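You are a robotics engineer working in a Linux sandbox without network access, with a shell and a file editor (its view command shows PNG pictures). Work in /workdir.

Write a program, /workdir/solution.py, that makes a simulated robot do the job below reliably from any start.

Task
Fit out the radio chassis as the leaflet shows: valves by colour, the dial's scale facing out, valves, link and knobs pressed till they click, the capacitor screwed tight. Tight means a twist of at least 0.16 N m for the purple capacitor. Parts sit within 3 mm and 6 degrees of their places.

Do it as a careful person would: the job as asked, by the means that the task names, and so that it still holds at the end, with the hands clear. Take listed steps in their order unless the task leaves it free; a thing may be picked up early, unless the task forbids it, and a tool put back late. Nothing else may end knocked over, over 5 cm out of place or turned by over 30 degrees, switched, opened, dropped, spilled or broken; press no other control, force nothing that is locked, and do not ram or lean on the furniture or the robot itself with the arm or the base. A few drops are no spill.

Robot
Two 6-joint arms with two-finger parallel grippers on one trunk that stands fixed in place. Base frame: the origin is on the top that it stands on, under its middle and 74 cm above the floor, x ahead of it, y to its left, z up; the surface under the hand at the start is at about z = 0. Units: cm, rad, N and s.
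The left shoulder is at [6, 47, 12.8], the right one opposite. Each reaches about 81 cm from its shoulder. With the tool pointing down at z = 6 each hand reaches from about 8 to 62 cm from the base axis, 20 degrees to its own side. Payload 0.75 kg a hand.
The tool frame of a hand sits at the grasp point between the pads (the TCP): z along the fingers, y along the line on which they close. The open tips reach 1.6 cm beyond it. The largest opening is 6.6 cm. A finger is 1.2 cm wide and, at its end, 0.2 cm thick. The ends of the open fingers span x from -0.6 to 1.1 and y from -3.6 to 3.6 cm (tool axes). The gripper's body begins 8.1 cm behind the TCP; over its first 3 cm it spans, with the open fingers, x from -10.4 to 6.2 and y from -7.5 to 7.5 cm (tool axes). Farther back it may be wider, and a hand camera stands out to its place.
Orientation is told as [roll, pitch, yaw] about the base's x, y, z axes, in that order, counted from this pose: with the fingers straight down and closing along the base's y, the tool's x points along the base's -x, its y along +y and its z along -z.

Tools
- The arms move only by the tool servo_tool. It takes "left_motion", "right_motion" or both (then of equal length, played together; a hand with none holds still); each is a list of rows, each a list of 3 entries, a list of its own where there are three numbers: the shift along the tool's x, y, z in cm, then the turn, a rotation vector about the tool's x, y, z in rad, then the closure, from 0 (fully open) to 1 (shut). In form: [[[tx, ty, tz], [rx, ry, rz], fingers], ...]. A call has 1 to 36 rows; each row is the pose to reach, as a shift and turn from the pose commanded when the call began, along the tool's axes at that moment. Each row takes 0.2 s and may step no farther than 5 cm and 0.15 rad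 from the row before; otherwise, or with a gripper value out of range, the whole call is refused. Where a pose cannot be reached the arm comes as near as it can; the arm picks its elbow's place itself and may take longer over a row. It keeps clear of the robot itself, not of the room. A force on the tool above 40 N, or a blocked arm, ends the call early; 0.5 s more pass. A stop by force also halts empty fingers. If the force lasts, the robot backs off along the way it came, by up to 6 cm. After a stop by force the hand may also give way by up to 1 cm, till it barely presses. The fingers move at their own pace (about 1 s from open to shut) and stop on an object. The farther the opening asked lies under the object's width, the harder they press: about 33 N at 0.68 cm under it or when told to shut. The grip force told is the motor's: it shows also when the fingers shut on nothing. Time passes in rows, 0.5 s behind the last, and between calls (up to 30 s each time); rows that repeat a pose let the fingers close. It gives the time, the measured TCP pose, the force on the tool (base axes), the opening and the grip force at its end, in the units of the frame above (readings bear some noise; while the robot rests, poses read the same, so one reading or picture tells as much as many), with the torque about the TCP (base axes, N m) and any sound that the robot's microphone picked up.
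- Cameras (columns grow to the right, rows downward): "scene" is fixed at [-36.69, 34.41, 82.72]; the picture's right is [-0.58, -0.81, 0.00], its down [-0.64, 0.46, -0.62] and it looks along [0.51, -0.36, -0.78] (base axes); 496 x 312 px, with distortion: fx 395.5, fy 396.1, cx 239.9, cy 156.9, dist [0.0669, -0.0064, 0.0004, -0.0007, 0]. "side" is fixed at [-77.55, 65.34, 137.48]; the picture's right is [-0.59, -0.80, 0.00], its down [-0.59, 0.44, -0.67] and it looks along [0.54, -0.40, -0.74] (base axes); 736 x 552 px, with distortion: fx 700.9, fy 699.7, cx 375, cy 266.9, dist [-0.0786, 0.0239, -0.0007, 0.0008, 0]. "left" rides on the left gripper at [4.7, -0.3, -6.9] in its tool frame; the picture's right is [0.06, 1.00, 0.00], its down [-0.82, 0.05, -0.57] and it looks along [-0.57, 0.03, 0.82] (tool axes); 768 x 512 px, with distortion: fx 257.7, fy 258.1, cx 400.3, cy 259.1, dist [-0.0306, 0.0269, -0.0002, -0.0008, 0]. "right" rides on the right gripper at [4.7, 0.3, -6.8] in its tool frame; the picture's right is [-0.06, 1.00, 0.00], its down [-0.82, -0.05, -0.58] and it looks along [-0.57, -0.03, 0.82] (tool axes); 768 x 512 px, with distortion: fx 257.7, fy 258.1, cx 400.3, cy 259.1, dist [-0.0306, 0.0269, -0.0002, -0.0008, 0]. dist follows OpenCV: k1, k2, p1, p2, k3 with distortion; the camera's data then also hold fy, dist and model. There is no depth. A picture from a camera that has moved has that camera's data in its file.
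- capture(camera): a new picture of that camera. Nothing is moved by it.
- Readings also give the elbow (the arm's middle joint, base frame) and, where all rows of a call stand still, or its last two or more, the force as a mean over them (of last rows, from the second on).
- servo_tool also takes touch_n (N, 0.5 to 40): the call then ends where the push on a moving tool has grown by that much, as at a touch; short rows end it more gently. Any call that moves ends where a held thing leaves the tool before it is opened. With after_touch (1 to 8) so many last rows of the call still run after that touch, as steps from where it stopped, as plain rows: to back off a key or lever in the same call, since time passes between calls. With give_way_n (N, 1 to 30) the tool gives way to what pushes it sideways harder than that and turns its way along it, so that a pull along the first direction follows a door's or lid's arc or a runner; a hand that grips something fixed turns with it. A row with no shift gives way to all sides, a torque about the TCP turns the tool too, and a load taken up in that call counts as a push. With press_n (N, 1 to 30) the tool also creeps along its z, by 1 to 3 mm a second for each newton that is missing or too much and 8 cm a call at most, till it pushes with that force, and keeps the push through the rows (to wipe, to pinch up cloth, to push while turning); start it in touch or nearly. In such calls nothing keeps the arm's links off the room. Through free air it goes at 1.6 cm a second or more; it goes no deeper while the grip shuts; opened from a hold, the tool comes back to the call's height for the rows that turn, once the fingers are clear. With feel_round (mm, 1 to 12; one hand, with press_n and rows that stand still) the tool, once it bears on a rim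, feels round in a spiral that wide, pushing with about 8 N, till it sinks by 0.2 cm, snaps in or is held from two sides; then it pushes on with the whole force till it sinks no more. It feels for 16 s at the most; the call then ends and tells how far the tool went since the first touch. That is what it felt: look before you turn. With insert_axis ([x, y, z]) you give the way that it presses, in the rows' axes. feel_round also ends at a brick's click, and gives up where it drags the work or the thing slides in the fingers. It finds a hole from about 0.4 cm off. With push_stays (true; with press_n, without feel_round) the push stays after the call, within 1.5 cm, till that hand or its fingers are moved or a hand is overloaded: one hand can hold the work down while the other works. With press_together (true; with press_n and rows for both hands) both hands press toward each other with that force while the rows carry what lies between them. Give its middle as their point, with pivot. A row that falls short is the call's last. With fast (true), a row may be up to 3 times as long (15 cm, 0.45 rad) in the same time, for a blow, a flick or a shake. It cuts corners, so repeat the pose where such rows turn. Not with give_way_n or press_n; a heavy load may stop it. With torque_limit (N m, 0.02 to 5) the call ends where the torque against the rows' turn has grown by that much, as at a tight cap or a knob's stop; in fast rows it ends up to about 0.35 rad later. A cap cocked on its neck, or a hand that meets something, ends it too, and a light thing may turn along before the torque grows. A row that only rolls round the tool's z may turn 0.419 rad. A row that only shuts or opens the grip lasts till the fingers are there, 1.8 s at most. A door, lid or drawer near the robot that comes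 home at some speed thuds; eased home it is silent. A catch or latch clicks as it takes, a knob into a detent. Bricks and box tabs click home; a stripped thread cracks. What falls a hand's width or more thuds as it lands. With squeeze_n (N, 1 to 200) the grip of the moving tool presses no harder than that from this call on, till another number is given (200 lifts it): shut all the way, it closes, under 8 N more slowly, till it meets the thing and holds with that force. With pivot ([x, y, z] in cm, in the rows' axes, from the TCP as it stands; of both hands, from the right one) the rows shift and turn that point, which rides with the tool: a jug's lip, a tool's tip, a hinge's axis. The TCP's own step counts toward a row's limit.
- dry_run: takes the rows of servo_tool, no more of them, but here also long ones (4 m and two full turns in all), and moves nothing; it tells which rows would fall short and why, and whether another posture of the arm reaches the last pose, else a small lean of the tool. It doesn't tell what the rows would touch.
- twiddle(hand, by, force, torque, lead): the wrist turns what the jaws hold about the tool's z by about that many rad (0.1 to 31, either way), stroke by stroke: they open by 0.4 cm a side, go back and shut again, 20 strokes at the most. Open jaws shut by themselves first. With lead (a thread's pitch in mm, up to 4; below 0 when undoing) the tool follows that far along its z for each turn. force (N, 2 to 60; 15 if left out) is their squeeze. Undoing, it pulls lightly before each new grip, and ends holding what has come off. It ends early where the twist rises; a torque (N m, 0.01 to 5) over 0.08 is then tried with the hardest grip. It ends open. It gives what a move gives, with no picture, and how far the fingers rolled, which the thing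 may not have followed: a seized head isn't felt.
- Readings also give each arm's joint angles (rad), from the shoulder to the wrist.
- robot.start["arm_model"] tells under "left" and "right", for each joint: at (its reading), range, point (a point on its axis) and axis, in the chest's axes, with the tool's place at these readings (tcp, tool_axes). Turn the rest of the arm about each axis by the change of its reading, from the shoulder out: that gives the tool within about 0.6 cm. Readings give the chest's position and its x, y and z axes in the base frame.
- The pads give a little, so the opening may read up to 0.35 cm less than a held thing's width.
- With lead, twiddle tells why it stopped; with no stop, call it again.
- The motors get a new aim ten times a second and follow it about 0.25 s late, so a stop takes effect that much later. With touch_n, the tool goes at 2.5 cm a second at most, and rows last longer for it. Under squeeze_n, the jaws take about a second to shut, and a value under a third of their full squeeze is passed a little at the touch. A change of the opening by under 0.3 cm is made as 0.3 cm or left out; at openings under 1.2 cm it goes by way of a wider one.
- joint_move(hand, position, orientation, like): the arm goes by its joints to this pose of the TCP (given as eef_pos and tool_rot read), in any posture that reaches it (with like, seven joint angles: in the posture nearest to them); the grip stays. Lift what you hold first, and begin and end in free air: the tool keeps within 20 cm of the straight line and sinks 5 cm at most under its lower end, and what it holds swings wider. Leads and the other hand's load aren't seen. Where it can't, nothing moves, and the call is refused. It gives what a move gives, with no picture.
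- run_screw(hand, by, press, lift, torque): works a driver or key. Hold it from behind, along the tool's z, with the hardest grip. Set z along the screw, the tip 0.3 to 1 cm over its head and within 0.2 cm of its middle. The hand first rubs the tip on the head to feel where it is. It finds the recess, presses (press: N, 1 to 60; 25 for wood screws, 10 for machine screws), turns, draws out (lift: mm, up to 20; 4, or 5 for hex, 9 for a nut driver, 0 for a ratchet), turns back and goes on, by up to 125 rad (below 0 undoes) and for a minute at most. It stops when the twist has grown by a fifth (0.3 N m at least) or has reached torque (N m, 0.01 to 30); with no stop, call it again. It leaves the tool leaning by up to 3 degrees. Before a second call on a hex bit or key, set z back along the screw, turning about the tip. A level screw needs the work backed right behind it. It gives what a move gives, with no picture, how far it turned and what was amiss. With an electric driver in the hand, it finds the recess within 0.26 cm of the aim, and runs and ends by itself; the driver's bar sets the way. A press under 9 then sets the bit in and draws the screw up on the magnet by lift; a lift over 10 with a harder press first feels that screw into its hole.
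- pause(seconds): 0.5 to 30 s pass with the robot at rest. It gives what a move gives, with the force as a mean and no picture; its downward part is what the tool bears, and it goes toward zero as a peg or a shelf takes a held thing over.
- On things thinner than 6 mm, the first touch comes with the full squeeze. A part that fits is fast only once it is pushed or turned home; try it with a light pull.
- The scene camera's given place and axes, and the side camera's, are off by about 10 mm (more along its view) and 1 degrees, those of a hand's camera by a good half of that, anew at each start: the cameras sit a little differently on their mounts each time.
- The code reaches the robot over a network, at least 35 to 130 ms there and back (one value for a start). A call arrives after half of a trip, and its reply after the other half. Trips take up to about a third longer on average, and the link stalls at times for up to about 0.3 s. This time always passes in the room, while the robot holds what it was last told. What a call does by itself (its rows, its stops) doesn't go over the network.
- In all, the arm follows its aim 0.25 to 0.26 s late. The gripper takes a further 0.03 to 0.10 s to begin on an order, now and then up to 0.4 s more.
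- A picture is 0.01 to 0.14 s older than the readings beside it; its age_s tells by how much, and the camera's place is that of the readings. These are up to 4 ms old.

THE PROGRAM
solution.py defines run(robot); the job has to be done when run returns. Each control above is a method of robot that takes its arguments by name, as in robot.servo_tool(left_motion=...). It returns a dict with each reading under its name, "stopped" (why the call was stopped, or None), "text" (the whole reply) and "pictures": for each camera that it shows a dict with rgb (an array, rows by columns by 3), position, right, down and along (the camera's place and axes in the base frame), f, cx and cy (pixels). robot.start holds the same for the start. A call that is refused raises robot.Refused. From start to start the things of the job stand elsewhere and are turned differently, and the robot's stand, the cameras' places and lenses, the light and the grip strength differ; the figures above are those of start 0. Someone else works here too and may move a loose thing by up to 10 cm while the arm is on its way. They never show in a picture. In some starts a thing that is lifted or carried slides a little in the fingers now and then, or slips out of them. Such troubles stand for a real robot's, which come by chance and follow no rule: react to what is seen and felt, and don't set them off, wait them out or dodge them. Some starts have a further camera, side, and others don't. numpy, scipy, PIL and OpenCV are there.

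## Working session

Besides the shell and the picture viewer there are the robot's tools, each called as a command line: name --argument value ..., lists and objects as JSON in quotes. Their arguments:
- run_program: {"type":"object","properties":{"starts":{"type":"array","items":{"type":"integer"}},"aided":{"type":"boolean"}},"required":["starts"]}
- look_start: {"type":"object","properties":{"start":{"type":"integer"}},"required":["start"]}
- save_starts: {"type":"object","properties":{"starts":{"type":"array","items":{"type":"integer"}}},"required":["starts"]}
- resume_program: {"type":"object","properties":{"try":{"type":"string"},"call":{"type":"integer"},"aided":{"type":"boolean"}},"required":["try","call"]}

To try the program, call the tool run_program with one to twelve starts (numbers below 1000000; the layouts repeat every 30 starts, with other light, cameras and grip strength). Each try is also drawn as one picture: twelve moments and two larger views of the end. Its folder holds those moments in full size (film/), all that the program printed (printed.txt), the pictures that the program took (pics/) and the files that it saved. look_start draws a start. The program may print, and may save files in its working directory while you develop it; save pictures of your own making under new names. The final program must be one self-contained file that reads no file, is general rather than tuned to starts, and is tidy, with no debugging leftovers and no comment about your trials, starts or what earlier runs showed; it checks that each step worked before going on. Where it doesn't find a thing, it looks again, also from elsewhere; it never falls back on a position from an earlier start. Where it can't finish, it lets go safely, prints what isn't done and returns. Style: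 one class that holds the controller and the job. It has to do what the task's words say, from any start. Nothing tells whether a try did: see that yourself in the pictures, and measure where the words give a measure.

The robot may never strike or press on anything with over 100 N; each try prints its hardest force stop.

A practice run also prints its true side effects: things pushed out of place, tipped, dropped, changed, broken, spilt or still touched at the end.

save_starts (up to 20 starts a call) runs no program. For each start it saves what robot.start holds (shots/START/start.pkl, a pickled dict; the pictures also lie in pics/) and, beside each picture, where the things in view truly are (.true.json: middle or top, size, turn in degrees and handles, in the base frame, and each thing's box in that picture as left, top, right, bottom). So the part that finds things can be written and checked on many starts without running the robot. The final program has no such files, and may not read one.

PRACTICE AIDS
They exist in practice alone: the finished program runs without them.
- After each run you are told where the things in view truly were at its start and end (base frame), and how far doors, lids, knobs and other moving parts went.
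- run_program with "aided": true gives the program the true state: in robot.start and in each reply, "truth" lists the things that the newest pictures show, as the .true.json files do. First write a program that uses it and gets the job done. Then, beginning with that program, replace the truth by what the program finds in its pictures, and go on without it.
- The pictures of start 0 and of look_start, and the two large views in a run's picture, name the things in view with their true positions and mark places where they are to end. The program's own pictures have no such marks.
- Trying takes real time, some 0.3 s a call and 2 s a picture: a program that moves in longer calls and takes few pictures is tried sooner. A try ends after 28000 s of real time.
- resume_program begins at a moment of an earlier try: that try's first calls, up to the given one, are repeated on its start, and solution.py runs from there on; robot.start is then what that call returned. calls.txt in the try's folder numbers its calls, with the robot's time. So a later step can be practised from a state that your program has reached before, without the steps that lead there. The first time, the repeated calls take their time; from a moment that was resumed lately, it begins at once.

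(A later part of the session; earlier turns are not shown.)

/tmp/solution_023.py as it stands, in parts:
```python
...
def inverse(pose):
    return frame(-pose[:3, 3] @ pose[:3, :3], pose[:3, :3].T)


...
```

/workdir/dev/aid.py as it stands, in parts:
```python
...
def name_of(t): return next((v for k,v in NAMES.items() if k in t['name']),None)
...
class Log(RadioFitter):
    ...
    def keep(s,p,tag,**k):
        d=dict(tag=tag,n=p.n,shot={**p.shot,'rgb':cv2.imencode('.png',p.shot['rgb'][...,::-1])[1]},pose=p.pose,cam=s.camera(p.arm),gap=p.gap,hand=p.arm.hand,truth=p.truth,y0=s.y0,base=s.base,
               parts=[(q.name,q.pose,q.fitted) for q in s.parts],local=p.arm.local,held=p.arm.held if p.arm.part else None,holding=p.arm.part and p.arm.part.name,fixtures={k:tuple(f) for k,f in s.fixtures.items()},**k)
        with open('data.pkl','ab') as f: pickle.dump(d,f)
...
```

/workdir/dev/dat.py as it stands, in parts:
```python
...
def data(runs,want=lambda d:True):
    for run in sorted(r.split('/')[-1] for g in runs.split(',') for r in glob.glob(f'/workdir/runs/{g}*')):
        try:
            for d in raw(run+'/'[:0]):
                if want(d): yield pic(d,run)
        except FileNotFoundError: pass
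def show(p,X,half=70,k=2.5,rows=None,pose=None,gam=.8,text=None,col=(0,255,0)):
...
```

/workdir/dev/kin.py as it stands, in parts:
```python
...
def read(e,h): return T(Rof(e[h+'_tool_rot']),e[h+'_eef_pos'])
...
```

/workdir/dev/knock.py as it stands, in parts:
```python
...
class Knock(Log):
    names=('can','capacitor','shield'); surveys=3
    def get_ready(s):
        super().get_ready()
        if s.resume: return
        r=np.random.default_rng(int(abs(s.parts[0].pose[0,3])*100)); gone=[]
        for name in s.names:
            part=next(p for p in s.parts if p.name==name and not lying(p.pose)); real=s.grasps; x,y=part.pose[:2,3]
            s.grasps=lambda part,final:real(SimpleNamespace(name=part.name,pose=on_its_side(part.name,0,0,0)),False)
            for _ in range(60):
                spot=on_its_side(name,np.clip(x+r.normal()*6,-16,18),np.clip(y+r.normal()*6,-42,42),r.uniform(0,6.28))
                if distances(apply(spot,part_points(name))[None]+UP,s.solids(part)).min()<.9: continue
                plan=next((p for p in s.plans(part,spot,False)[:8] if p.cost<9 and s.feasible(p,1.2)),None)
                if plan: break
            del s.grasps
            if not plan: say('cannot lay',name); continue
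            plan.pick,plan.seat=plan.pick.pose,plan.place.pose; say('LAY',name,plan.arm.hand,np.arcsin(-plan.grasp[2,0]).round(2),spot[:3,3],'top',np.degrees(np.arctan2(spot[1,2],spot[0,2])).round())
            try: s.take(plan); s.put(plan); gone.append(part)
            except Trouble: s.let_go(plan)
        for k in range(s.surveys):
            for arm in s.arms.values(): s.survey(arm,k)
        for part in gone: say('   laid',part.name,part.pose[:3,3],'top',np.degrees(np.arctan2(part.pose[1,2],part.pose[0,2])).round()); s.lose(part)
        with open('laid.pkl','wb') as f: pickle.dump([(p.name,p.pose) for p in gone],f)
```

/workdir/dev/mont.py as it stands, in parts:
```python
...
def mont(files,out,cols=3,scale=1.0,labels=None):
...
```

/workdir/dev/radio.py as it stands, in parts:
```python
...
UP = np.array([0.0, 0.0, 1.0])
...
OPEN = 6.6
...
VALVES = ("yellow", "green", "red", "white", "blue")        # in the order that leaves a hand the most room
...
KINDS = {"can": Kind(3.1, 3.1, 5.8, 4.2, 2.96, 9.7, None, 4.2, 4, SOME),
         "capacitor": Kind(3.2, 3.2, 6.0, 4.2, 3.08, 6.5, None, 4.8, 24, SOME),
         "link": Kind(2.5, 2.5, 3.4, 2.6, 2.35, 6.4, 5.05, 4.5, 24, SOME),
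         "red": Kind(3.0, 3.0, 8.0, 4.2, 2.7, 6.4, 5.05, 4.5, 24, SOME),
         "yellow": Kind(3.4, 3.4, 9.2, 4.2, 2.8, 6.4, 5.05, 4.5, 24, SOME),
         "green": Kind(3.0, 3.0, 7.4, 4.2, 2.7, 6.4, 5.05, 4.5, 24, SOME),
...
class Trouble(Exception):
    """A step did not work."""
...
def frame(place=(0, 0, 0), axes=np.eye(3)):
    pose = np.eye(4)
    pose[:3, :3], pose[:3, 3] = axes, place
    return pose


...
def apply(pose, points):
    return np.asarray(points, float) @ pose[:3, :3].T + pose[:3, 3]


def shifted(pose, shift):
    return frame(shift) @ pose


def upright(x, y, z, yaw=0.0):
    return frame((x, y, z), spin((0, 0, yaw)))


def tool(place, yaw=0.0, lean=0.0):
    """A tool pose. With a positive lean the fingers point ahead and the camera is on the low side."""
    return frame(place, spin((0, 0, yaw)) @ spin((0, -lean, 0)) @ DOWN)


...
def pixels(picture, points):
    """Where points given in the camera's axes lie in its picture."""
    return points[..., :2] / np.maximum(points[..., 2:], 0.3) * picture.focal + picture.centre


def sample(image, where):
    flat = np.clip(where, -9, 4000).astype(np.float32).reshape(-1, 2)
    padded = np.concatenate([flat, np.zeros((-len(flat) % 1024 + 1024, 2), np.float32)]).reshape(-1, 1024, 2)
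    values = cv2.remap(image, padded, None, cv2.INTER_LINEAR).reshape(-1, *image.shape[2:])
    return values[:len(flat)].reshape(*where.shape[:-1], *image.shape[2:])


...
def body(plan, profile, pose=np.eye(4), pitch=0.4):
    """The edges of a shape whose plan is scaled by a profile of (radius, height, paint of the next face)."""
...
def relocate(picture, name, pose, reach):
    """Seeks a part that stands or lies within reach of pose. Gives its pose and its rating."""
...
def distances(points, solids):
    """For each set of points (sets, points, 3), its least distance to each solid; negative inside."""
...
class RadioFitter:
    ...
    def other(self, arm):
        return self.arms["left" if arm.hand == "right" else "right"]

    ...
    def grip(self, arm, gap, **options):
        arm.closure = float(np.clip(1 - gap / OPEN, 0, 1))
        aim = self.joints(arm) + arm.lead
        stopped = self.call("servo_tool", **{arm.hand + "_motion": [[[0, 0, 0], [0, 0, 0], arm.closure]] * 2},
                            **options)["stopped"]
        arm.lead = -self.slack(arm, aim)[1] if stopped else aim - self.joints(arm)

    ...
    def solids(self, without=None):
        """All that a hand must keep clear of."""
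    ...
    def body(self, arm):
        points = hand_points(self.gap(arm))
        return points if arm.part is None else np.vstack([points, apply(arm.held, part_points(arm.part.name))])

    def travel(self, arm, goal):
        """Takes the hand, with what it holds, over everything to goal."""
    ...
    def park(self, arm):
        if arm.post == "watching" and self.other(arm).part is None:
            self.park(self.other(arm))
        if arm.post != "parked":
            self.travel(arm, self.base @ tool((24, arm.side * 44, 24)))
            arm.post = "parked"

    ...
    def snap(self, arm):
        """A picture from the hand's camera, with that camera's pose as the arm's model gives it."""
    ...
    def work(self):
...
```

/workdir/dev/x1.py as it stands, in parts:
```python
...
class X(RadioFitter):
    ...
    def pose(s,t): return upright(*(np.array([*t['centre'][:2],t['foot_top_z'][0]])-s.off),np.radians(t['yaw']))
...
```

View /workdir/v/lv.png

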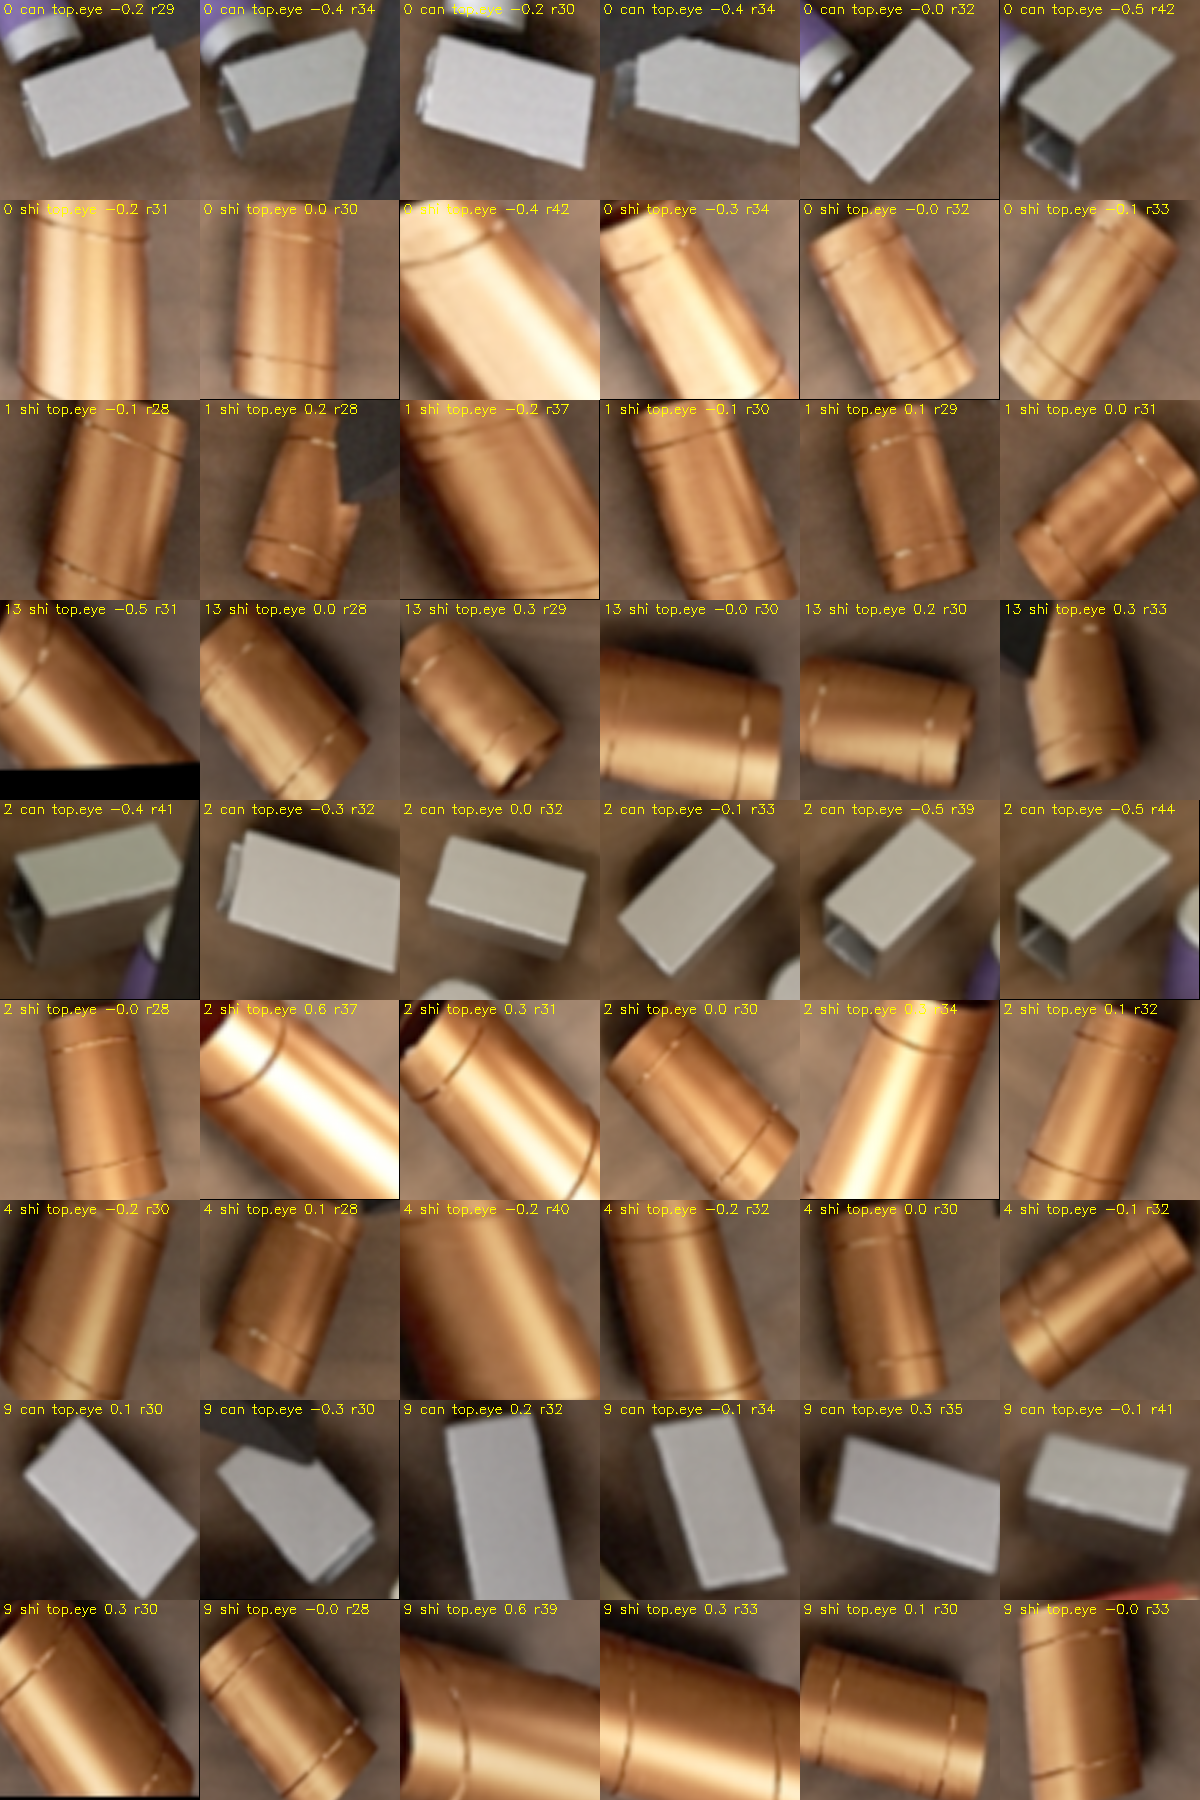

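```bash
cd /workdir/dev; python - <<'EOF'
s=open('knock.py').read()
s=s.replace("""        for part in gone: say('   laid'""","""        for part in gone if s.ends else ():
            mid=apply(part.pose,KINDS[part.name].height/2*UP); arm=s.arms['left' if mid[1]>0 else 'right']; s.park(s.other(arm)); s.grip(arm,OPEN)
            for way,(d,z) in itertools.product((1,-1),((13,13),(9,8))):
                out=way*part.pose[:3,2]; goal=tool((*(mid+d*out)[:2],z),np.arctan2(-out[1],-out[0]))
                try:
                    if distances(apply(goal,s.body(arm))[None],s.solids()).min()<1: raise Trouble('tight')
                    s.travel(arm,goal); s.keep(s.snap(arm),'end',name=part.name,guess=part.pose,way=way,z=z); say('   end',part.name,way,z,'ok')
                except Trouble as e: say('   end',part.name,way,z,e)
        for part in gone: say('   laid'""").replace("surveys=3","surveys=3; ends=False")
open('knock.py','w').write(s)
EOF
cat > ../solution.py <<'EOF'
import sys; sys.path.insert(0,'/workdir/dev')
from knock import *
Knock.last=0; Knock.names=('can','can','capacitor','shield','knob','link','blue'); Knock.surveys=1; Knock.ends=True
def run(robot): Knock(robot).work()
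EOF
```

```text
(no output)
```

run_program --starts '[3,5,6,7,8,10,11,12]' --aided true

```text
start 3: the program ran to its end; ended at 546 s after 302 calls; force stops 0; side effects: none; picture: runs/024_start3/film.png
truly, at the start (base frame, cm): copper valve shield middle [4.9, 31.6, 3.3], turned -80.0 degrees; square coil can middle [27.4, -10.4, 2.9], turned -67.0 degrees; square coil can middle [26.1, -18.3, 2.9], turned -101.0 degrees; tuning dial plate middle [16.1, -22.6, 3.4], turned -103.0 degrees; red radio valve middle [25.0, 44.7, 4.8], turned -111.0 degrees; yellow radio valve middle [33.0, 48.3, 5.4], turned -111.0 degrees; green radio valve middle [27.2, 50.5, 4.5], turned -111.0 degrees; blue radio valve middle [28.5, 36.7, 5.2], turned -111.0 degrees; white radio valve middle [30.7, 42.5, 5.8], turned -111.0 degrees; voltage link middle [22.7, 39.0, 2.5], turned -111.0 degrees; purple capacitor middle [37.4, -26.7, 3.0], turned -61.0 degrees; radio knob middle [7.6, -14.4, 1.0], turned -102.0 degrees; radio knob middle [15.9, -11.1, 1.0], turned -80.0 degrees; radio knob middle [8.8, -27.7, 1.0], turned -104.0 degrees; radio leaflet middle [45.8, 0.1, 13.3], turned -79.0 degrees; radio chassis middle [19.0, 10.0, 4.6], turned -90.0 degrees
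truly, at the end (base frame, cm): copper valve shield middle [5.0, 23.3, 1.9], turned 126.0 degrees; square coil can middle [33.5, -17.5, 1.6], turned 1.0 degrees; square coil can middle [22.1, -30.1, 1.6], turned 177.0 degrees; tuning dial plate middle [16.1, -22.6, 3.4], turned -103.0 degrees; red radio valve middle [25.0, 44.7, 4.8], turned -111.0 degrees; yellow radio valve middle [33.0, 48.3, 5.4], turned -111.0 degrees; green radio valve middle [27.2, 50.5, 4.5], turned -111.0 degrees; blue radio valve middle [37.3, 35.2, 1.5], turned 74.0 degrees; white radio valve middle [30.7, 42.5, 5.8], turned -111.0 degrees; voltage link middle [22.7, 39.0, 2.5], turned -111.0 degrees; purple capacitor middle [36.7, -28.3, 1.6], turned 79.0 degrees; radio knob middle [7.6, -14.4, 1.0], turned -102.0 degrees; radio knob middle [15.9, -11.1, 1.0], turned -80.0 degrees; radio knob middle [7.8, -20.6, 1.4], turned 84.0 degrees; valve block middle [27.8, 43.6, 1.0], turned -111.0 degrees; dial block middle [16.1, -22.6, 1.0], turned -103.0 degrees
The chassis is fitted out.

start 5: the program ran to its end; ended at 576 s after 339 calls; force stops 1, the hardest at 42 N; side effects: none; picture: runs/024_start5/film.png
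truly, at the start (base frame, cm): copper valve shield middle [7.1, 22.5, 3.3], turned -93.0 degrees; square coil can middle [26.8, -22.9, 2.9], turned -115.0 degrees; square coil can middle [24.0, -36.0, 2.9], turned -82.0 degrees; tuning dial plate middle [17.9, -30.0, 3.4], turned -88.0 degrees; red radio valve middle [24.6, 36.4, 4.8], turned -124.0 degrees; yellow radio valve middle [33.2, 38.1, 5.4], turned -124.0 degrees; green radio valve middle [28.1, 41.6, 4.5], turned -124.0 degrees; blue radio valve middle [26.3, 27.8, 5.2], turned -124.0 degrees; white radio valve middle [29.8, 32.9, 5.8], turned -124.0 degrees; voltage link middle [21.2, 31.3, 2.5], turned -124.0 degrees; purple capacitor middle [35.4, -39.0, 3.0], turned -74.0 degrees; radio knob middle [7.0, -23.4, 1.0], turned -72.0 degrees; radio knob middle [2.3, -17.3, 1.0], turned -106.0 degrees; radio knob middle [7.4, -30.6, 1.0], turned -78.0 degrees; valve block middle [27.2, 34.7, 1.0], turned -124.0 degrees; radio loudspeaker middle [53.0, 48.0, 3.4], turned -75.0 degrees
truly, at the end (base frame, cm): copper valve shield middle [3.5, 21.3, 1.8], turned 143.0 degrees; square coil can middle [24.4, -26.7, 1.6], turned 114.0 degrees; square coil can middle [23.0, -41.7, 1.6], turned 22.0 degrees; tuning dial plate middle [17.9, -30.0, 3.4], turned -88.0 degrees; red radio valve middle [24.6, 36.4, 4.8], turned -124.0 degrees; yellow radio valve middle [33.2, 38.1, 5.4], turned -124.0 degrees; green radio valve middle [28.1, 41.6, 4.5], turned -124.0 degrees; blue radio valve middle [26.3, 27.8, 5.2], turned -124.0 degrees; white radio valve middle [29.8, 32.9, 5.8], turned -124.0 degrees; voltage link middle [21.1, 31.1, 2.5], turned -125.0 degrees; purple capacitor middle [36.8, -42.0, 1.6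], turned -171.0 degrees; radio knob middle [6.8, -25.3, 1.4], turned 47.0 degrees; radio knob middle [2.3, -17.3, 1.0], turned -106.0 degrees; radio knob middle [7.4, -30.6, 1.0], turned -78.0 degrees; valve block middle [27.2, 34.7, 1.0], turned -124.0 degrees; dial block middle [17.9, -30.0, 1.0], turned -88.0 degrees
The chassis is fitted out.

start 6: the program ran to its end; ended at 349 s after 192 calls; force stops 0; side effects: none; picture: runs/024_start6/film.png
truly, at the start (base frame, cm): copper valve shield middle [10.8, 28.7, 3.3], turned -120.0 degrees; square coil can middle [23.9, -26.1, 2.9], turned -98.0 degrees; square coil can middle [37.5, -27.4, 2.9], turned -67.0 degrees; tuning dial plate middle [17.6, -31.2, 3.4], turned -84.0 degrees; red radio valve middle [24.7, 31.7, 4.8], turned -61.0 degrees; yellow radio valve middle [27.0, 40.2, 5.4], turned -61.0 degrees; green radio valve middle [21.6, 37.1, 4.5], turned -61.0 degrees; blue radio valve middle [33.1, 29.4, 5.2], turned -61.0 degrees; white radio valve middle [30.1, 34.8, 5.8], turned -61.0 degrees; voltage link middle [27.7, 26.3, 2.5], turned -61.0 degrees; purple capacitor middle [25.3, -41.8, 3.0], turned -92.0 degrees; radio knob middle [-1.7, -20.3, 1.0], turned -84.0 degrees; radio knob middle [4.7, -28.4, 1.0], turned -120.0 degrees; radio knob middle [-1.2, -28.4, 1.0], turned -103.0 degrees; radio leaflet middle [42.2, -1.2, 13.3], turned -83.0 degrees; radio chassis middle [19.0, 0.0, 4.6], turned -90.0 degrees
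truly, at the end (base frame, cm): copper valve shield middle [3.1, 26.2, 1.8], turned 157.0 degrees; square coil can middle [23.9, -26.1, 2.9], turned -98.0 degrees; square coil can middle [37.0, -31.4, 1.6], turned 136.0 degrees; tuning dial plate middle [17.6, -31.2, 3.4], turned -84.0 degrees; red radio valve middle [24.7, 31.7, 4.8], turned -61.0 degrees; yellow radio valve middle [27.0, 40.2, 5.4], turned -61.0 degrees; green radio valve middle [21.6, 37.1, 4.5], turned -61.0 degrees; blue radio valve middle [33.1, 29.4, 5.2], turned -61.0 degrees; white radio valve middle [30.1, 34.8, 5.8], turned -61.0 degrees; voltage link middle [27.7, 26.3, 2.5], turned -61.0 degrees; purple capacitor middle [28.6, -41.8, 1.6], turned 61.0 degrees; radio knob middle [-1.7, -20.3, 1.0], turned -84.0 degrees; radio knob middle [4.7, -28.4, 1.0], turned -120.0 degrees; radio knob middle [-1.2, -28.4, 1.0], turned -103.0 degrees; valve block middle [27.4, 33.3, 1.0], turned -61.0 degrees; dial block middle [17.6, -31.2, 1.0], turned -84.0 degrees
The chassis is fitted out.

start 7: the program ran to its end; ended at 508 s after 293 calls; force stops 0; side effects: none; picture: runs/024_start7/film.png
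truly, at the start (base frame, cm): copper valve shield middle [11.1, 20.7, 3.3], turned -104.0 degrees; square coil can middle [33.0, -14.4, 2.9], turned -88.0 degrees; square coil can middle [26.2, -33.2, 2.9], turned -122.0 degrees; tuning dial plate middle [17.7, -28.3, 3.4], turned -99.0 degrees; red radio valve middle [18.2, 30.8, 4.8], turned -87.0 degrees; yellow radio valve middle [24.1, 37.3, 5.4], turned -87.0 degrees; green radio valve middle [17.9, 36.9, 4.5], turned -87.0 degrees; blue radio valve middle [24.7, 24.9, 5.2], turned -87.0 degrees; white radio valve middle [24.4, 31.1, 5.8], turned -87.0 degrees; voltage link middle [18.5, 24.6, 2.5], turned -87.0 degrees; purple capacitor middle [36.8, -28.2, 3.0], turned -86.0 degrees; radio knob middle [-1.0, -14.9, 1.0], turned -61.0 degrees; radio knob middle [5.2, -20.4, 1.0], turned -117.0 degrees; radio knob middle [9.7, -32.7, 1.0], turned -104.0 degrees; radio chassis middle [19.0, 0.0, 4.6], turned -90.0 degrees; radio leaflet middle [46.7, 6.5, 13.3], turned -88.0 degrees
truly, at the end (base frame, cm): copper valve shield middle [4.0, 27.4, 1.9], turned 131.0 degrees; square coil can middle [33.0, -14.4, 2.9], turned -88.0 degrees; square coil can middle [26.6, -30.7, 1.6], turned -19.0 degrees; tuning dial plate middle [17.7, -28.3, 3.4], turned -99.0 degrees; red radio valve middle [18.2, 30.8, 4.8], turned -87.0 degrees; yellow radio valve middle [24.1, 37.3, 5.4], turned -87.0 degrees; green radio valve middle [17.9, 36.9, 4.5], turned -87.0 degrees; blue radio valve middle [35.1, 31.7, 1.4], turned -36.0 degrees; white radio valve middle [24.4, 31.1, 5.8], turned -87.0 degrees; voltage link middle [18.5, 24.6, 2.5], turned -87.0 degrees; purple capacitor middle [31.4, -30.3, 1.6], turned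 9.0 degrees; radio knob middle [-1.0, -14.9, 1.0], turned -61.0 degrees; radio knob middle [6.8, -21.8, 1.4], turned 43.0 degrees; radio knob middle [9.7, -32.7, 1.0], turned -104.0 degrees; valve block middle [21.3, 30.9, 1.0], turned -87.0 degrees; dial block middle [17.7, -28.3, 1.0], turned -99.0 degrees
The chassis is fitted out.

start 8: the program ran to its end; ended at 485 s after 327 calls; force stops 0; side effects: none; picture: runs/024_start8/film.png
truly, at the start (base frame, cm): copper valve shield middle [9.1, 24.9, 3.3], turned -82.0 degrees; square coil can middle [27.2, -26.6, 2.9], turned -90.0 degrees; square coil can middle [21.1, -36.7, 2.9], turned -87.0 degrees; tuning dial plate middle [18.6, -25.2, 3.4], turned -101.0 degrees; red radio valve middle [21.3, 29.2, 4.8], turned -81.0 degrees; yellow radio valve middle [26.5, 36.2, 5.4], turned -81.0 degrees; green radio valve middle [20.4, 35.3, 4.5], turned -81.0 degrees; blue radio valve middle [28.3, 24.0, 5.2], turned -81.0 degrees; white radio valve middle [27.4, 30.1, 5.8], turned -81.0 degrees; voltage link middle [22.2, 23.1, 2.5], turned -81.0 degrees; purple capacitor middle [33.0, -41.6, 3.0], turned -116.0 degrees; radio knob middle [9.5, -20.2, 1.0], turned -88.0 degrees; radio knob middle [6.6, -26.4, 1.0], turned -98.0 degrees; radio knob middle [3.6, -34.4, 1.0], turned -61.0 degrees; radio leaflet middle [42.6, -10.5, 13.3], turned -92.0 degrees; radio chassis middle [19.0, 0.0, 4.6], turned -90.0 degrees
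truly, at the end (base frame, cm): copper valve shield middle [12.0, 26.7, 1.8], turned 85.0 degrees; square coil can middle [27.2, -26.6, 2.9], turned -90.0 degrees; square coil can middle [25.5, -38.3, 1.6], turned -7.0 degrees; tuning dial plate middle [18.6, -25.2, 3.4], turned -101.0 degrees; red radio valve middle [21.3, 29.2, 4.8], turned -81.0 degrees; yellow radio valve middle [26.5, 36.2, 5.4], turned -81.0 degrees; green radio valve middle [20.4, 35.3, 4.5], turned -81.0 degrees; blue radio valve middle [37.1, 23.3, 1.5], turned 126.0 degrees; white radio valve middle [27.4, 30.1, 5.8], turned -81.0 degrees; voltage link middle [22.0, 23.0, 2.5], turned -82.0 degrees; purple capacitor middle [32.2, -41.0, 1.6], turned 103.0 degrees; radio knob middle [9.5, -20.2, 1.0], turned -88.0 degrees; radio knob middle [6.6, -26.4, 1.0], turned -98.0 degrees; radio knob middle [3.6, -34.4, 1.0], turned -61.0 degrees; valve block middle [24.4, 29.6, 1.0], turned -81.0 degrees; dial block middle [18.6, -25.2, 1.0], turned -101.0 degrees
The chassis is fitted out.

start 10: the program ran to its end; ended at 623 s after 362 calls; force stops 0; side effects: none; picture: runs/024_start10/film.png
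truly, at the start (base frame, cm): copper valve shield middle [5.0, 15.4, 3.3], turned -109.0 degrees; square coil can middle [26.9, -25.2, 2.9], turned -100.0 degrees; square coil can middle [37.6, -30.8, 2.9], turned -59.0 degrees; tuning dial plate middle [16.7, -26.4, 3.4], turned -83.0 degrees; red radio valve middle [24.2, 31.6, 4.8], turned -86.0 degrees; yellow radio valve middle [29.9, 38.3, 5.4], turned -86.0 degrees; green radio valve middle [23.7, 37.8, 4.5], turned -86.0 degrees; blue radio valve middle [30.8, 25.9, 5.2], turned -86.0 degrees; white radio valve middle [30.4, 32.1, 5.8], turned -86.0 degrees; voltage link middle [24.6, 25.5, 2.5], turned -86.0 degrees; purple capacitor middle [36.2, -36.6, 3.0], turned -90.0 degrees; radio knob middle [-0.2, -19.7, 1.0], turned -111.0 degrees; radio knob middle [5.5, -30.4, 1.0], turned -63.0 degrees; radio knob middle [-1.2, -28.9, 1.0], turned -110.0 degrees; radio chassis middle [19.0, 0.0, 4.6], turned -90.0 degrees; radio leaflet middle [49.4, -2.9, 13.3], turned -91.0 degrees
truly, at the end (base frame, cm): copper valve shield middle [3.6, 10.7, 1.9], turned 30.0 degrees; square coil can middle [28.4, -27.5, 1.6], turned 80.0 degrees; square coil can middle [36.4, -29.8, 1.6], turned 104.0 degrees; tuning dial plate middle [16.7, -26.4, 3.4], turned -83.0 degrees; red radio valve middle [24.2, 31.6, 4.8], turned -86.0 degrees; yellow radio valve middle [29.9, 38.3, 5.4], turned -86.0 degrees; green radio valve middle [23.7, 37.8, 4.5], turned -86.0 degrees; blue radio valve middle [37.7, 23.7, 1.4], turned 149.0 degrees; white radio valve middle [30.4, 32.1, 5.8], turned -86.0 degrees; voltage link middle [17.3, 23.0, 1.2], turned 81.0 degrees; purple capacitor middle [24.3, -37.1, 1.6], turned 90.0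 degrees; radio knob middle [-0.2, -19.7, 1.0], turned -111.0 degrees; radio knob middle [5.2, -31.1, 1.4], turned -3.0 degrees; radio knob middle [-1.2, -28.9, 1.0], turned -110.0 degrees; valve block middle [27.3, 31.9, 1.0], turned -86.0 degrees; dial block middle [16.7, -26.4, 1.0], turned -83.0 degrees
The chassis is fitted out.

start 11: the program ran to its end; ended at 477 s after 288 calls; force stops 0; side effects: chassis shield on the floor; picture: runs/024_start11/film.png
truly, at the start (base frame, cm): copper valve shield middle [12.4, 29.2, 3.3], turned -56.0 degrees; square coil can middle [27.8, -24.9, 2.9], turned -105.0 degrees; square coil can middle [26.8, -37.0, 2.9], turned -111.0 degrees; tuning dial plate middle [17.3, -29.0, 3.4], turned -105.0 degrees; red radio valve middle [19.4, 34.7, 4.8], turned -89.0 degrees; yellow radio valve middle [25.6, 41.0, 5.4], turned -89.0 degrees; green radio valve middle [19.4, 40.9, 4.5], turned -89.0 degrees; blue radio valve middle [25.7, 28.6, 5.2], turned -89.0 degrees; white radio valve middle [25.6, 34.8, 5.8], turned -89.0 degrees; voltage link middle [19.5, 28.5, 2.5], turned -89.0 degrees; purple capacitor middle [37.8, -29.2, 3.0], turned -108.0 degrees; radio knob middle [10.0, -24.0, 1.0], turned -98.0 degrees; radio knob middle [4.4, -25.4, 1.0], turned -118.0 degrees; radio knob middle [-0.8, -35.5, 1.0], turned -76.0 degrees; valve block middle [22.5, 34.7, 1.0], turned -89.0 degrees; radio loudspeaker middle [53.0, 48.0, 3.4], turned -75.0 degrees
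truly, at the end (base frame, cm): copper valve shield middle [46.0, 54.9, -70.7], turned -161.0 degrees; square coil can middle [27.4, -19.5, 1.6], turned -111.0 degrees; square coil can middle [24.8, -45.6, 2.9], turned -112.0 degrees; tuning dial plate middle [17.3, -29.0, 3.4], turned -105.0 degrees; red radio valve middle [19.4, 34.7, 4.8], turned -89.0 degrees; yellow radio valve middle [25.6, 41.0, 5.4], turned -89.0 degrees; green radio valve middle [19.4, 40.9, 4.5], turned -89.0 degrees; blue radio valve middle [25.7, 28.6, 5.2], turned -89.0 degrees; white radio valve middle [25.6, 34.8, 5.8], turned -89.0 degrees; voltage link middle [13.4, 29.8, 1.3], turned 143.0 degrees; purple capacitor middle [37.0, -27.4, 1.6], turned -107.0 degrees; radio knob middle [10.0, -24.0, 1.0], turned -98.0 degrees; radio knob middle [4.0, -32.2, 1.4], turned 32.0 degrees; radio knob middle [-0.8, -35.5, 1.0], turned -76.0 degrees; valve block middle [22.5, 34.7, 1.0], turned -89.0 degrees; dial block middle [17.3, -29.0, 1.0], turned -105.0 degrees
The chassis is fitted out.

start 12: the program ran to its end; ended at 463 s after 231 calls; force stops 0; side effects: none; picture: runs/024_start12/film.png
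truly, at the start (base frame, cm): copper valve shield middle [13.0, 27.0, 3.3], turned -97.0 degrees; square coil can middle [25.1, -23.4, 2.9], turned -79.0 degrees; square coil can middle [25.1, -31.0, 2.9], turned -86.0 degrees; tuning dial plate middle [14.5, -25.0, 3.4], turned -86.0 degrees; red radio valve middle [24.5, 34.7, 4.8], turned -102.0 degrees; yellow radio valve middle [31.9, 39.5, 5.4], turned -102.0 degrees; green radio valve middle [25.8, 40.8, 4.5], turned -102.0 degrees; blue radio valve middle [29.4, 27.4, 5.2], turned -102.0 degrees; white radio valve middle [30.6, 33.5, 5.8], turned -102.0 degrees; voltage link middle [23.3, 28.6, 2.5], turned -102.0 degrees; purple capacitor middle [25.4, -42.4, 3.0], turned -111.0 degrees; radio knob middle [-0.8, -22.1, 1.0], turned -125.0 degrees; radio knob middle [-0.1, -30.2, 1.0], turned -85.0 degrees; radio knob middle [20.3, -37.2, 1.0], turned -87.0 degrees; radio chassis middle [19.0, 0.0, 4.6], turned -90.0 degrees; radio leaflet middle [44.8, -9.7, 13.3], turned -83.0 degrees
truly, at the end (base frame, cm): copper valve shield middle [8.9, 23.8, 1.9], turned 71.0 degrees; square coil can middle [25.1, -23.4, 2.9], turned -79.0 degrees; square coil can middle [25.1, -31.0, 2.9], turned -86.0 degrees; tuning dial plate middle [14.5, -25.0, 3.4], turned -86.0 degrees; red radio valve middle [24.5, 34.7, 4.8], turned -102.0 degrees; yellow radio valve middle [31.9, 39.5, 5.4], turned -102.0 degrees; green radio valve middle [25.8, 40.8, 4.5], turned -102.0 degrees; blue radio valve middle [37.3, 22.1, 1.5], turned 104.0 degrees; white radio valve middle [30.6, 33.5, 5.8], turned -102.0 degrees; voltage link middle [23.3, 28.6, 2.5], turned -102.0 degrees; purple capacitor middle [34.4, -37.2, 1.6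], turned 38.0 degrees; radio knob middle [3.0, -24.3, 1.4], turned 48.0 degrees; radio knob middle [-0.1, -30.2, 1.0], turned -85.0 degrees; radio knob middle [20.3, -37.2, 1.0], turned -87.0 degrees; valve block middle [27.6, 34.1, 1.0], turned -102.0 degrees; dial block middle [14.5, -25.0, 1.0], turned -86.0 degrees
The chassis is fitted out.
```

```bash
cd /workdir; cp /tmp/solution_023.py solution.py; grep -A22 "LAY shield" runs/024_start11/say.txt | cut -c1-200; echo; grep -B6 -A3 STOP runs/024_start5/say.txt | cut -c1-220; grep -h "   end" runs/024*/say.txt | cut -d' ' -f7- | cut -c1-60 | sort | uniq -c
cd dev; cat > lv2.py <<'EOF'
from dat import *
names=sys.argv[2].split(','); ims=[]
for p in sorted(data(sys.argv[1],lambda d:d['tag']=='end' and d['name'] in names and d['z']==int(sys.argv[3])),key=lambda p:(p.name,p.way)):
    mid=apply(p.guess,KINDS[p.name].height/2*UP); r=apply(inverse(p.pose),mid)[2]; h=(1100 if p.name not in('knob','link') else 700)/r
    ims.append(show(p,mid,half=h,k=80/h,text=f'{p.run[9:]} {p.name[:3]} {"top" if p.way>0 else "foot"}',gam=.7)[:159,:159])
mont(ims,'/workdir/v/lv.png',9)
EOF
python lv2.py 024 can,shield,knob,link,blue,capacitor 13
```

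```text
LAY shield left 0.8 [-13.46  33.21   1.9 ] top -140.0
   look 145 1.2 0.48 shift [0.04 0.01 0.02] true-est [-0.08 -0.07 -0.02] tilt 0
   look 148 0.45 0.37 shift [-0.07 -0.2   0.13] true-est [-0.01  0.13 -0.14] tilt 0
   held 152 free 0.45 shift [ 0.   -0.05  0.08] lean [ 0.  0. -0.] true-est [-0.05  0.2  -0.23] tilt 0 gap 3.67
   STOP 153 stopped in row 23 (left hand): the held thing left the tool; the commanded pose is now the measured one
TROUBLE 153 Trouble('stopped in row 23 (left hand): the held thing left the tool; the commanded pose is now the measured one') gap 0.0 off pick [-4.01  0.39  3.14] joints [ 1.79  0.04  2.24 -0.26  1.5
   HEARD 154 thud
   HEARD 155 thud, thud
LAY knob right 0.8 [-14.3  -33.01   1.45] top 123.0
   look 179 1.2 0.69 shift [0.19 0.17 0.11] true-est [-0.24 -0.16 -0.11] tilt 0
   look 182 0.45 0.46 shift [ 0.   -0.09 -0.02] true-est [-0.25 -0.07 -0.09] tilt 0
   held 189 free 0.41 shift [-0.04 -0.03 -0.01] lean [-0.   0.1  0. ] true-est [-0.23 -0.06 -0.13] tilt 0 gap 2.72
   refer False shift [ 0. -0. -0.] rot [0. 0. 0.]
   held 192 free 0.57 shift [ 0.   -0.02  0.06] lean [-0.   0.6  0.1] true-est mid [-0.26 -0.04 -0.02] top 122 est tilt 91 true yaw 32.0 tilt 90 gap 2.72
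   refer False shift [ 0. -0. -0.] rot [0. 0. 0.]
   held 197 free 0.57 shift [-0.04  0.01  0.03] lean [-0.   0.7  0.1] true-est mid [-0.29 -0.09 -0.13] top 123 est tilt 90 true yaw 32.0 tilt 89 gap 2.72
      sink False to 0.85 off [ 0.07 -0.01] z 1.28
      press 3 [ 0.08 -0.01 -0.16] [-0.1, -0.9, 12.4]
   seat True [ 0.08 -0.01 -0.16] force [-0.1, -0.9, 12.4]
LAY link left 1.1 [-4.87 31.22  1.25] top -127.0
   look 211 1.2 0.40 shift [ 0.08 -0.17  0.03] true-est [-0.14  0.16 -0.03] tilt 0
   look 216 0.45 0.39 shift [ 0.    0.19 -0.03] true-est [-0.14 -0.03  0.  ] tilt 0
   held 221 free 0.43 shift [0.05 0.09 0.01] lean [ 0. -0. -0.] true-est [-0.13 -0.14 -0.07] tilt 0 gap 2.34

   refer False shift [0. 0. 0.] rot [0. 0. 0.]
   held 233 free 0.25 shift [0.08 0.07 0.02] lean [ 0.  -0.2 -0.1] true-est mid [-0.33 -0.16 -0.05] top -152 est tilt 90 true yaw 111.0 tilt 89 gap 2.33
   refer False shift [-0.  0.  0.] rot [0. 0. 0.]
   held 238 free 0.37 shift [-0.01  0.05  0.01] lean [ 0.  -0.2 -0.1] true-est mid [-0.27 -0.25 -0.04] top -152 est tilt 90 true yaw 112.0 tilt 89 gap 2.33
   refer False shift [-0.  0.  0.] rot [0. 0. 0.]
   held 243 free 0.35 shift [-0.04  0.01  0.05] lean [ 0.  -0.2 -0.1] true-est mid [-0.36 -0.2  -0.08] top -152 est tilt 90 true yaw 112.0 tilt 89 gap 2.33
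   STOP 248 stopped in row 4 (left hand): the force on the tool passed its limit at 42 N (the readings are from after the stop); the commanded pose is now the mea
TROUBLE 248 Trouble('stopped in row 4 (left hand): the force on the tool passed its limit at 42 N (the readings are from after the stop); the commanded pose is now the measured one') gap 2.33 off pick [-8.01 -4.07 -2.7 ]
   held 251 free 0.39 shift [0.01 0.05 0.08] lean [-0.  -0.1 -0. ] true-est [-0.44 -0.09 -0.28] tilt 1 gap 2.33
cannot lay blue
     66 13 ok
      2 13 there is no free way
      8 13 tight
     59 8 ok
      2 8 there is no free way
     15 8 tight
```

View /workdir/v/lv.png

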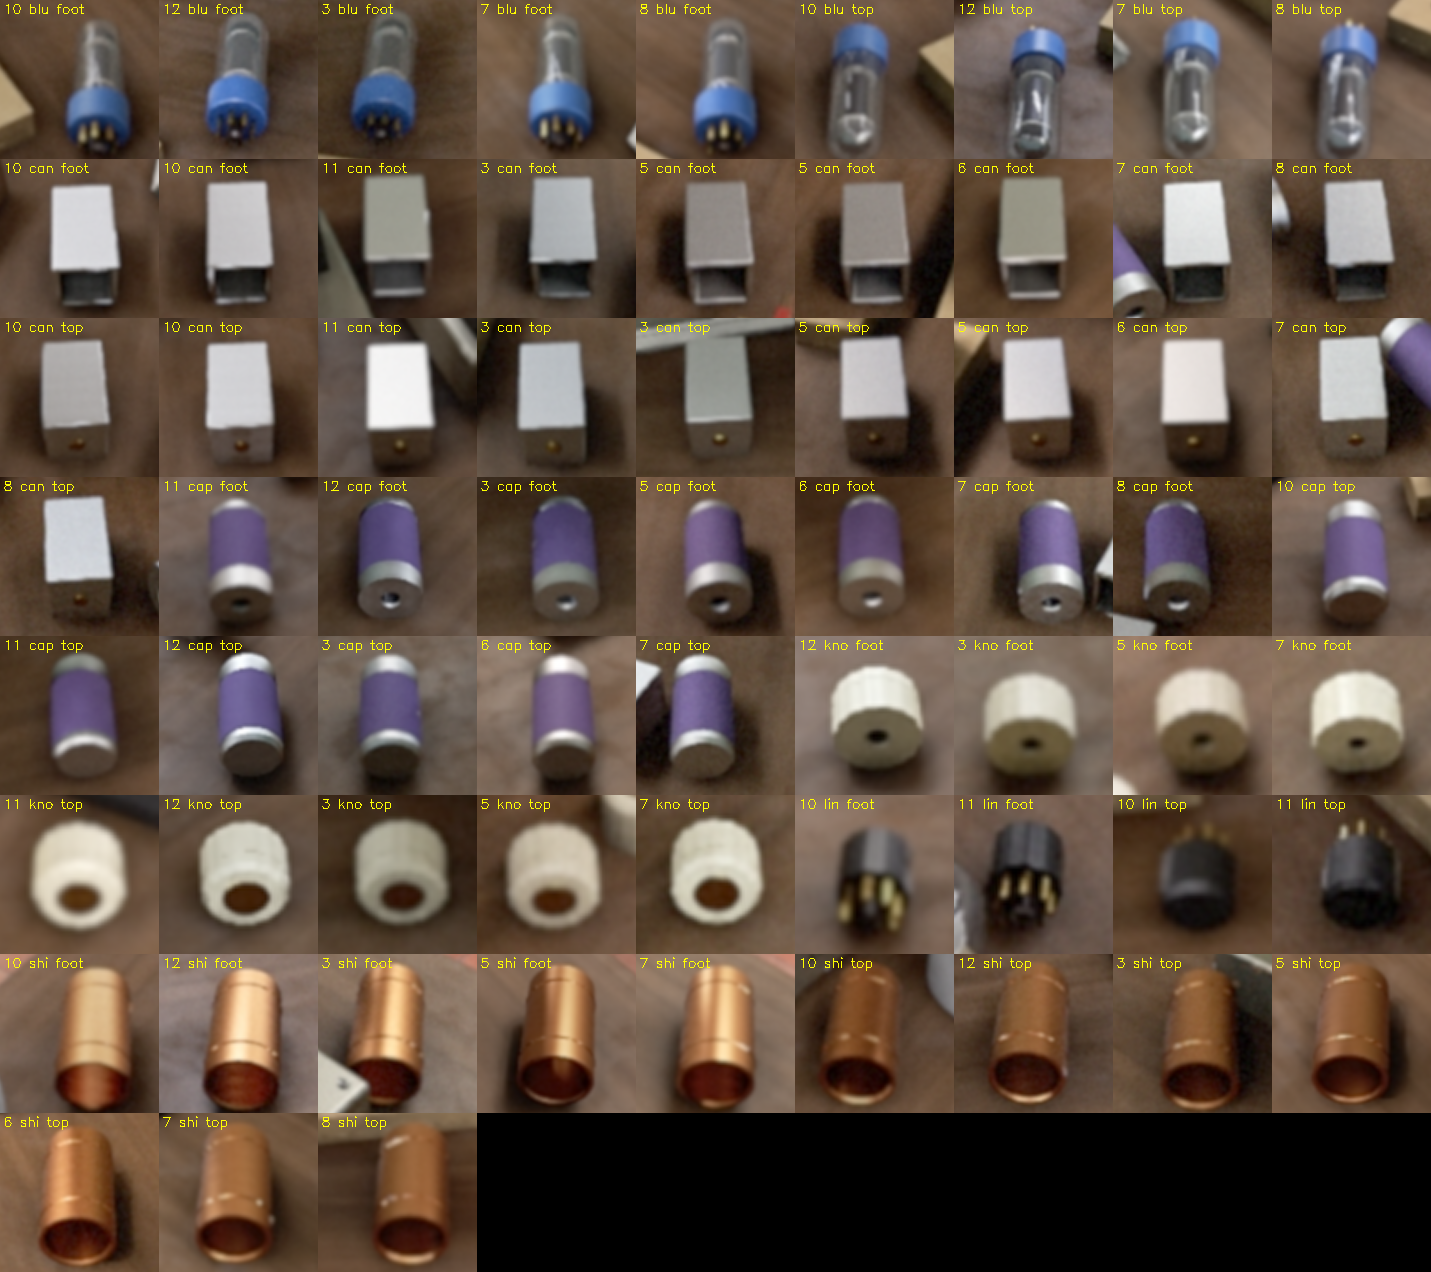

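```bash
cd /workdir/dev; cat > le.py <<'EOF'
"""offline: which end is which"""
from dat import *
import collections
R=collections.defaultdict(list); C=collections.defaultdict(list)
for p in data('024',lambda d:d['tag']=='end' and d['z']==int(sys.argv[2]) and d['name'] in sys.argv[1].split(',')):
    k=KINDS[p.name]; mid=apply(p.guess,(2.1 if p.name in VALVES else 2.3 if p.name=='link' else k.height/2)*UP)
    T=[t for t in p.truth if name_of(t)==p.name and t['tilt']>45]; m=apply(p.guess,k.height/2*UP)
    c=min((np.array(t['centre'])-(19,p.y0,0)-m for t in T),key=np.linalg.norm)*(1,1,0) if T else 0*UP
    g=shifted(p.guess,c); mid=mid+c; f=upright(*mid,np.pi)@frame(-mid)@g
    (a,ra),(b,rb)=relocate(p,p.name,g,1.2),relocate(p,p.name,f,1.2); R[p.name,p.way].append(f'{ra:.2f}/{rb:.2f}')
    if p.name=='shield':
        for ang in (0,.5,1,1.35): 
            up=UP; side=np.cross(up,a[:3,2]); C[ang].append(np.mean([sample(p.logs,pixels(p,apply(inverse(p.pose),[apply(a,z*UP)+1.85*(np.cos(ang)*up+s*np.sin(ang)*side) for z in (2,3,4)]))).mean(0) for s in (1,-1)],0))
for k in sorted(R): print(k,*R[k])
for k in C: print(k,np.mean(C[k],0),np.std(np.array(C[k])-np.mean(C[k],1,keepdims=True),0),np.std(np.mean(C[k],1)))
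EOF
python le.py can,shield,knob,link,blue,capacitor 13
```

```text
('blue', -1) 0.20/0.21 0.31/0.20 0.33/0.21 0.19/0.14 0.22/0.15
('blue', 1) 0.39/0.15 0.32/0.18 0.35/0.12 0.32/0.13
('can', -1) 0.61/0.53 0.66/0.60 0.71/0.65 0.68/0.62 0.66/0.60 0.72/0.65 0.69/0.62 0.63/0.55 0.66/0.57
('can', 1) 0.64/0.65 0.61/0.62 0.52/0.56 0.61/0.65 0.61/0.63 0.62/0.67 0.62/0.67 0.53/0.58 0.63/0.64 0.57/0.57
('capacitor', -1) 0.44/0.39 0.52/0.45 0.55/0.45 0.46/0.37 0.56/0.46 0.49/0.41 0.51/0.40
('capacitor', 1) 0.47/0.37 0.62/0.47 0.51/0.38 0.45/0.37 0.47/0.35 0.55/0.41
('knob', -1) 0.47/0.41 0.45/0.38 0.48/0.42 0.45/0.36
('knob', 1) 0.58/0.49 0.61/0.51 0.60/0.50 0.60/0.50 0.60/0.50
('link', -1) 0.24/0.25 0.29/0.29
('link', 1) 0.47/0.36 0.26/0.24
('shield', -1) 0.23/0.26 0.33/0.31 0.28/0.27 0.37/0.36 0.27/0.29
('shield', 1) 0.35/0.33 0.30/0.27 0.34/0.29 0.37/0.33 0.37/0.36 0.32/0.31 0.36/0.35
0 [ 0.38  0.27 -0.05] [0.14 0.01 0.14] 0.48867854
0.5 [ 0.22  0.05 -0.29] [0.06 0.02 0.07] 0.33709076
1 [-0.25 -0.47 -0.71] [0.04 0.02 0.05] 0.21185863
1.35 [-0.44 -0.57 -0.67] [0.05 0.02 0.05] 0.23052774
```

```bash
cd /workdir/dev; cat > le2.py <<'EOF'
from dat import *
C={}
for p in data('024',lambda d:d['tag']=='end' and d['name'] in ('can','shield','knob','capacitor')):
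    k=KINDS[p.name]; T=[t for t in p.truth if name_of(t)==p.name and t['tilt']>45]; m=apply(p.guess,k.height/2*UP)
    c=min((np.array(t['centre'])-(19,p.y0,0)-m for t in T),key=np.linalg.norm)*(1,1,0) if T else 0*UP
    a,_=relocate(p,p.name,shifted(p.guess,c),1.2); e=apply(a,(k.height if p.way>0 else 0)*UP); side=np.cross(UP,a[:3,2])
    for r in {'can':(0,.9,1.15),'shield':(1.2,1.7),'knob':(0,),'capacitor':(0,)}[p.name]:
        C.setdefault((p.name,p.way,r),[]).append(np.median(sample(p.logs,pixels(p,apply(inverse(p.pose),[e+r*(np.cos(t)*UP+np.sin(t)*side) for t in np.arange(8)*np.pi/4]))),0))
for k in sorted(C): print(k,np.mean(C[k],0),'hue sd',np.std(np.array(C[k])-np.mean(C[k],1,keepdims=True),0),'shade sd',np.std(np.mean(C[k],1)).round(2))
EOF
python le2.py; python le.py can,shield,knob,link,blue,capacitor 8 | head -12; python lv2.py 024 shield,can 8
```

```text
('can', -1, 0) [-1.11 -0.82 -0.56] hue sd [0.03 0.02 0.02] shade sd 0.32
('can', -1, 0.9) [-1.31 -1.02 -0.77] hue sd [0.02 0.02 0.02] shade sd 0.29
('can', -1, 1.15) [-1.15 -0.94 -0.71] hue sd [0.04 0.02 0.03] shade sd 0.3
('can', 1, 0) [-0.47 -0.68 -1.13] hue sd [0.1  0.06 0.09] shade sd 0.24
('can', 1, 0.9) [-0.46 -0.45 -0.46] hue sd [0.07 0.02 0.08] shade sd 0.25
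('can', 1, 1.15) [-0.46 -0.45 -0.47] hue sd [0.08 0.02 0.09] shade sd 0.25
('capacitor', -1, 0) [-0.95 -0.67 -0.34] hue sd [0.03 0.03 0.04] shade sd 0.46
('capacitor', 1, 0) [-0.57 -0.59 -0.61] hue sd [0.07 0.02 0.07] shade sd 0.29
('knob', -1, 0) [-1.4  -1.29 -1.37] hue sd [0.07 0.03 0.06] shade sd 0.24
('knob', 1, 0) [-0.84 -1.24 -1.73] hue sd [0.05 0.08 0.1 ] shade sd 0.12
('shield', -1, 1.2) [-0.71 -1.6  -1.71] hue sd [0.09 0.08 0.14] shade sd 0.26
('shield', -1, 1.7) [-0.65 -1.19 -1.45] hue sd [0.08 0.08 0.04] shade sd 0.19
('shield', 1, 1.2) [-1.3  -1.88 -1.84] hue sd [0.08 0.05 0.07] shade sd 0.1
('shield', 1, 1.7) [-0.66 -1.15 -1.44] hue sd [0.07 0.08 0.06] shade sd 0.24
('blue', -1) 0.25/0.18 0.34/0.21 0.28/0.18 0.27/0.17
('blue', 1) 0.40/0.12 0.35/0.18 0.38/0.14 0.38/0.13
('can', -1) 0.61/0.56 0.66/0.61 0.72/0.66 0.67/0.61 0.72/0.64 0.61/0.55 0.66/0.59
('can', 1) 0.63/0.65 0.60/0.61 0.54/0.59 0.62/0.66 0.58/0.58 0.62/0.66 0.63/0.66 0.56/0.61 0.59/0.59 0.58/0.58
('capacitor', -1) 0.49/0.41 0.60/0.47 0.50/0.38 0.56/0.47 0.51/0.42 0.59/0.44
('capacitor', 1) 0.52/0.40 0.65/0.44 0.55/0.41 0.47/0.37 0.50/0.34 0.47/0.35 0.56/0.38
('knob', -1) 0.50/0.41 0.51/0.43 0.43/0.36
('knob', 1) 0.61/0.50 0.61/0.51 0.59/0.50 0.60/0.50 0.57/0.47
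('link', -1) 0.33/0.33
('link', 1) 0.48/0.38 0.31/0.21
('shield', -1) 0.32/0.32 0.24/0.26 0.39/0.39
('shield', 1) 0.34/0.30 0.34/0.29 0.34/0.27 0.39/0.33 0.40/0.34 0.33/0.28 0.36/0.34
```

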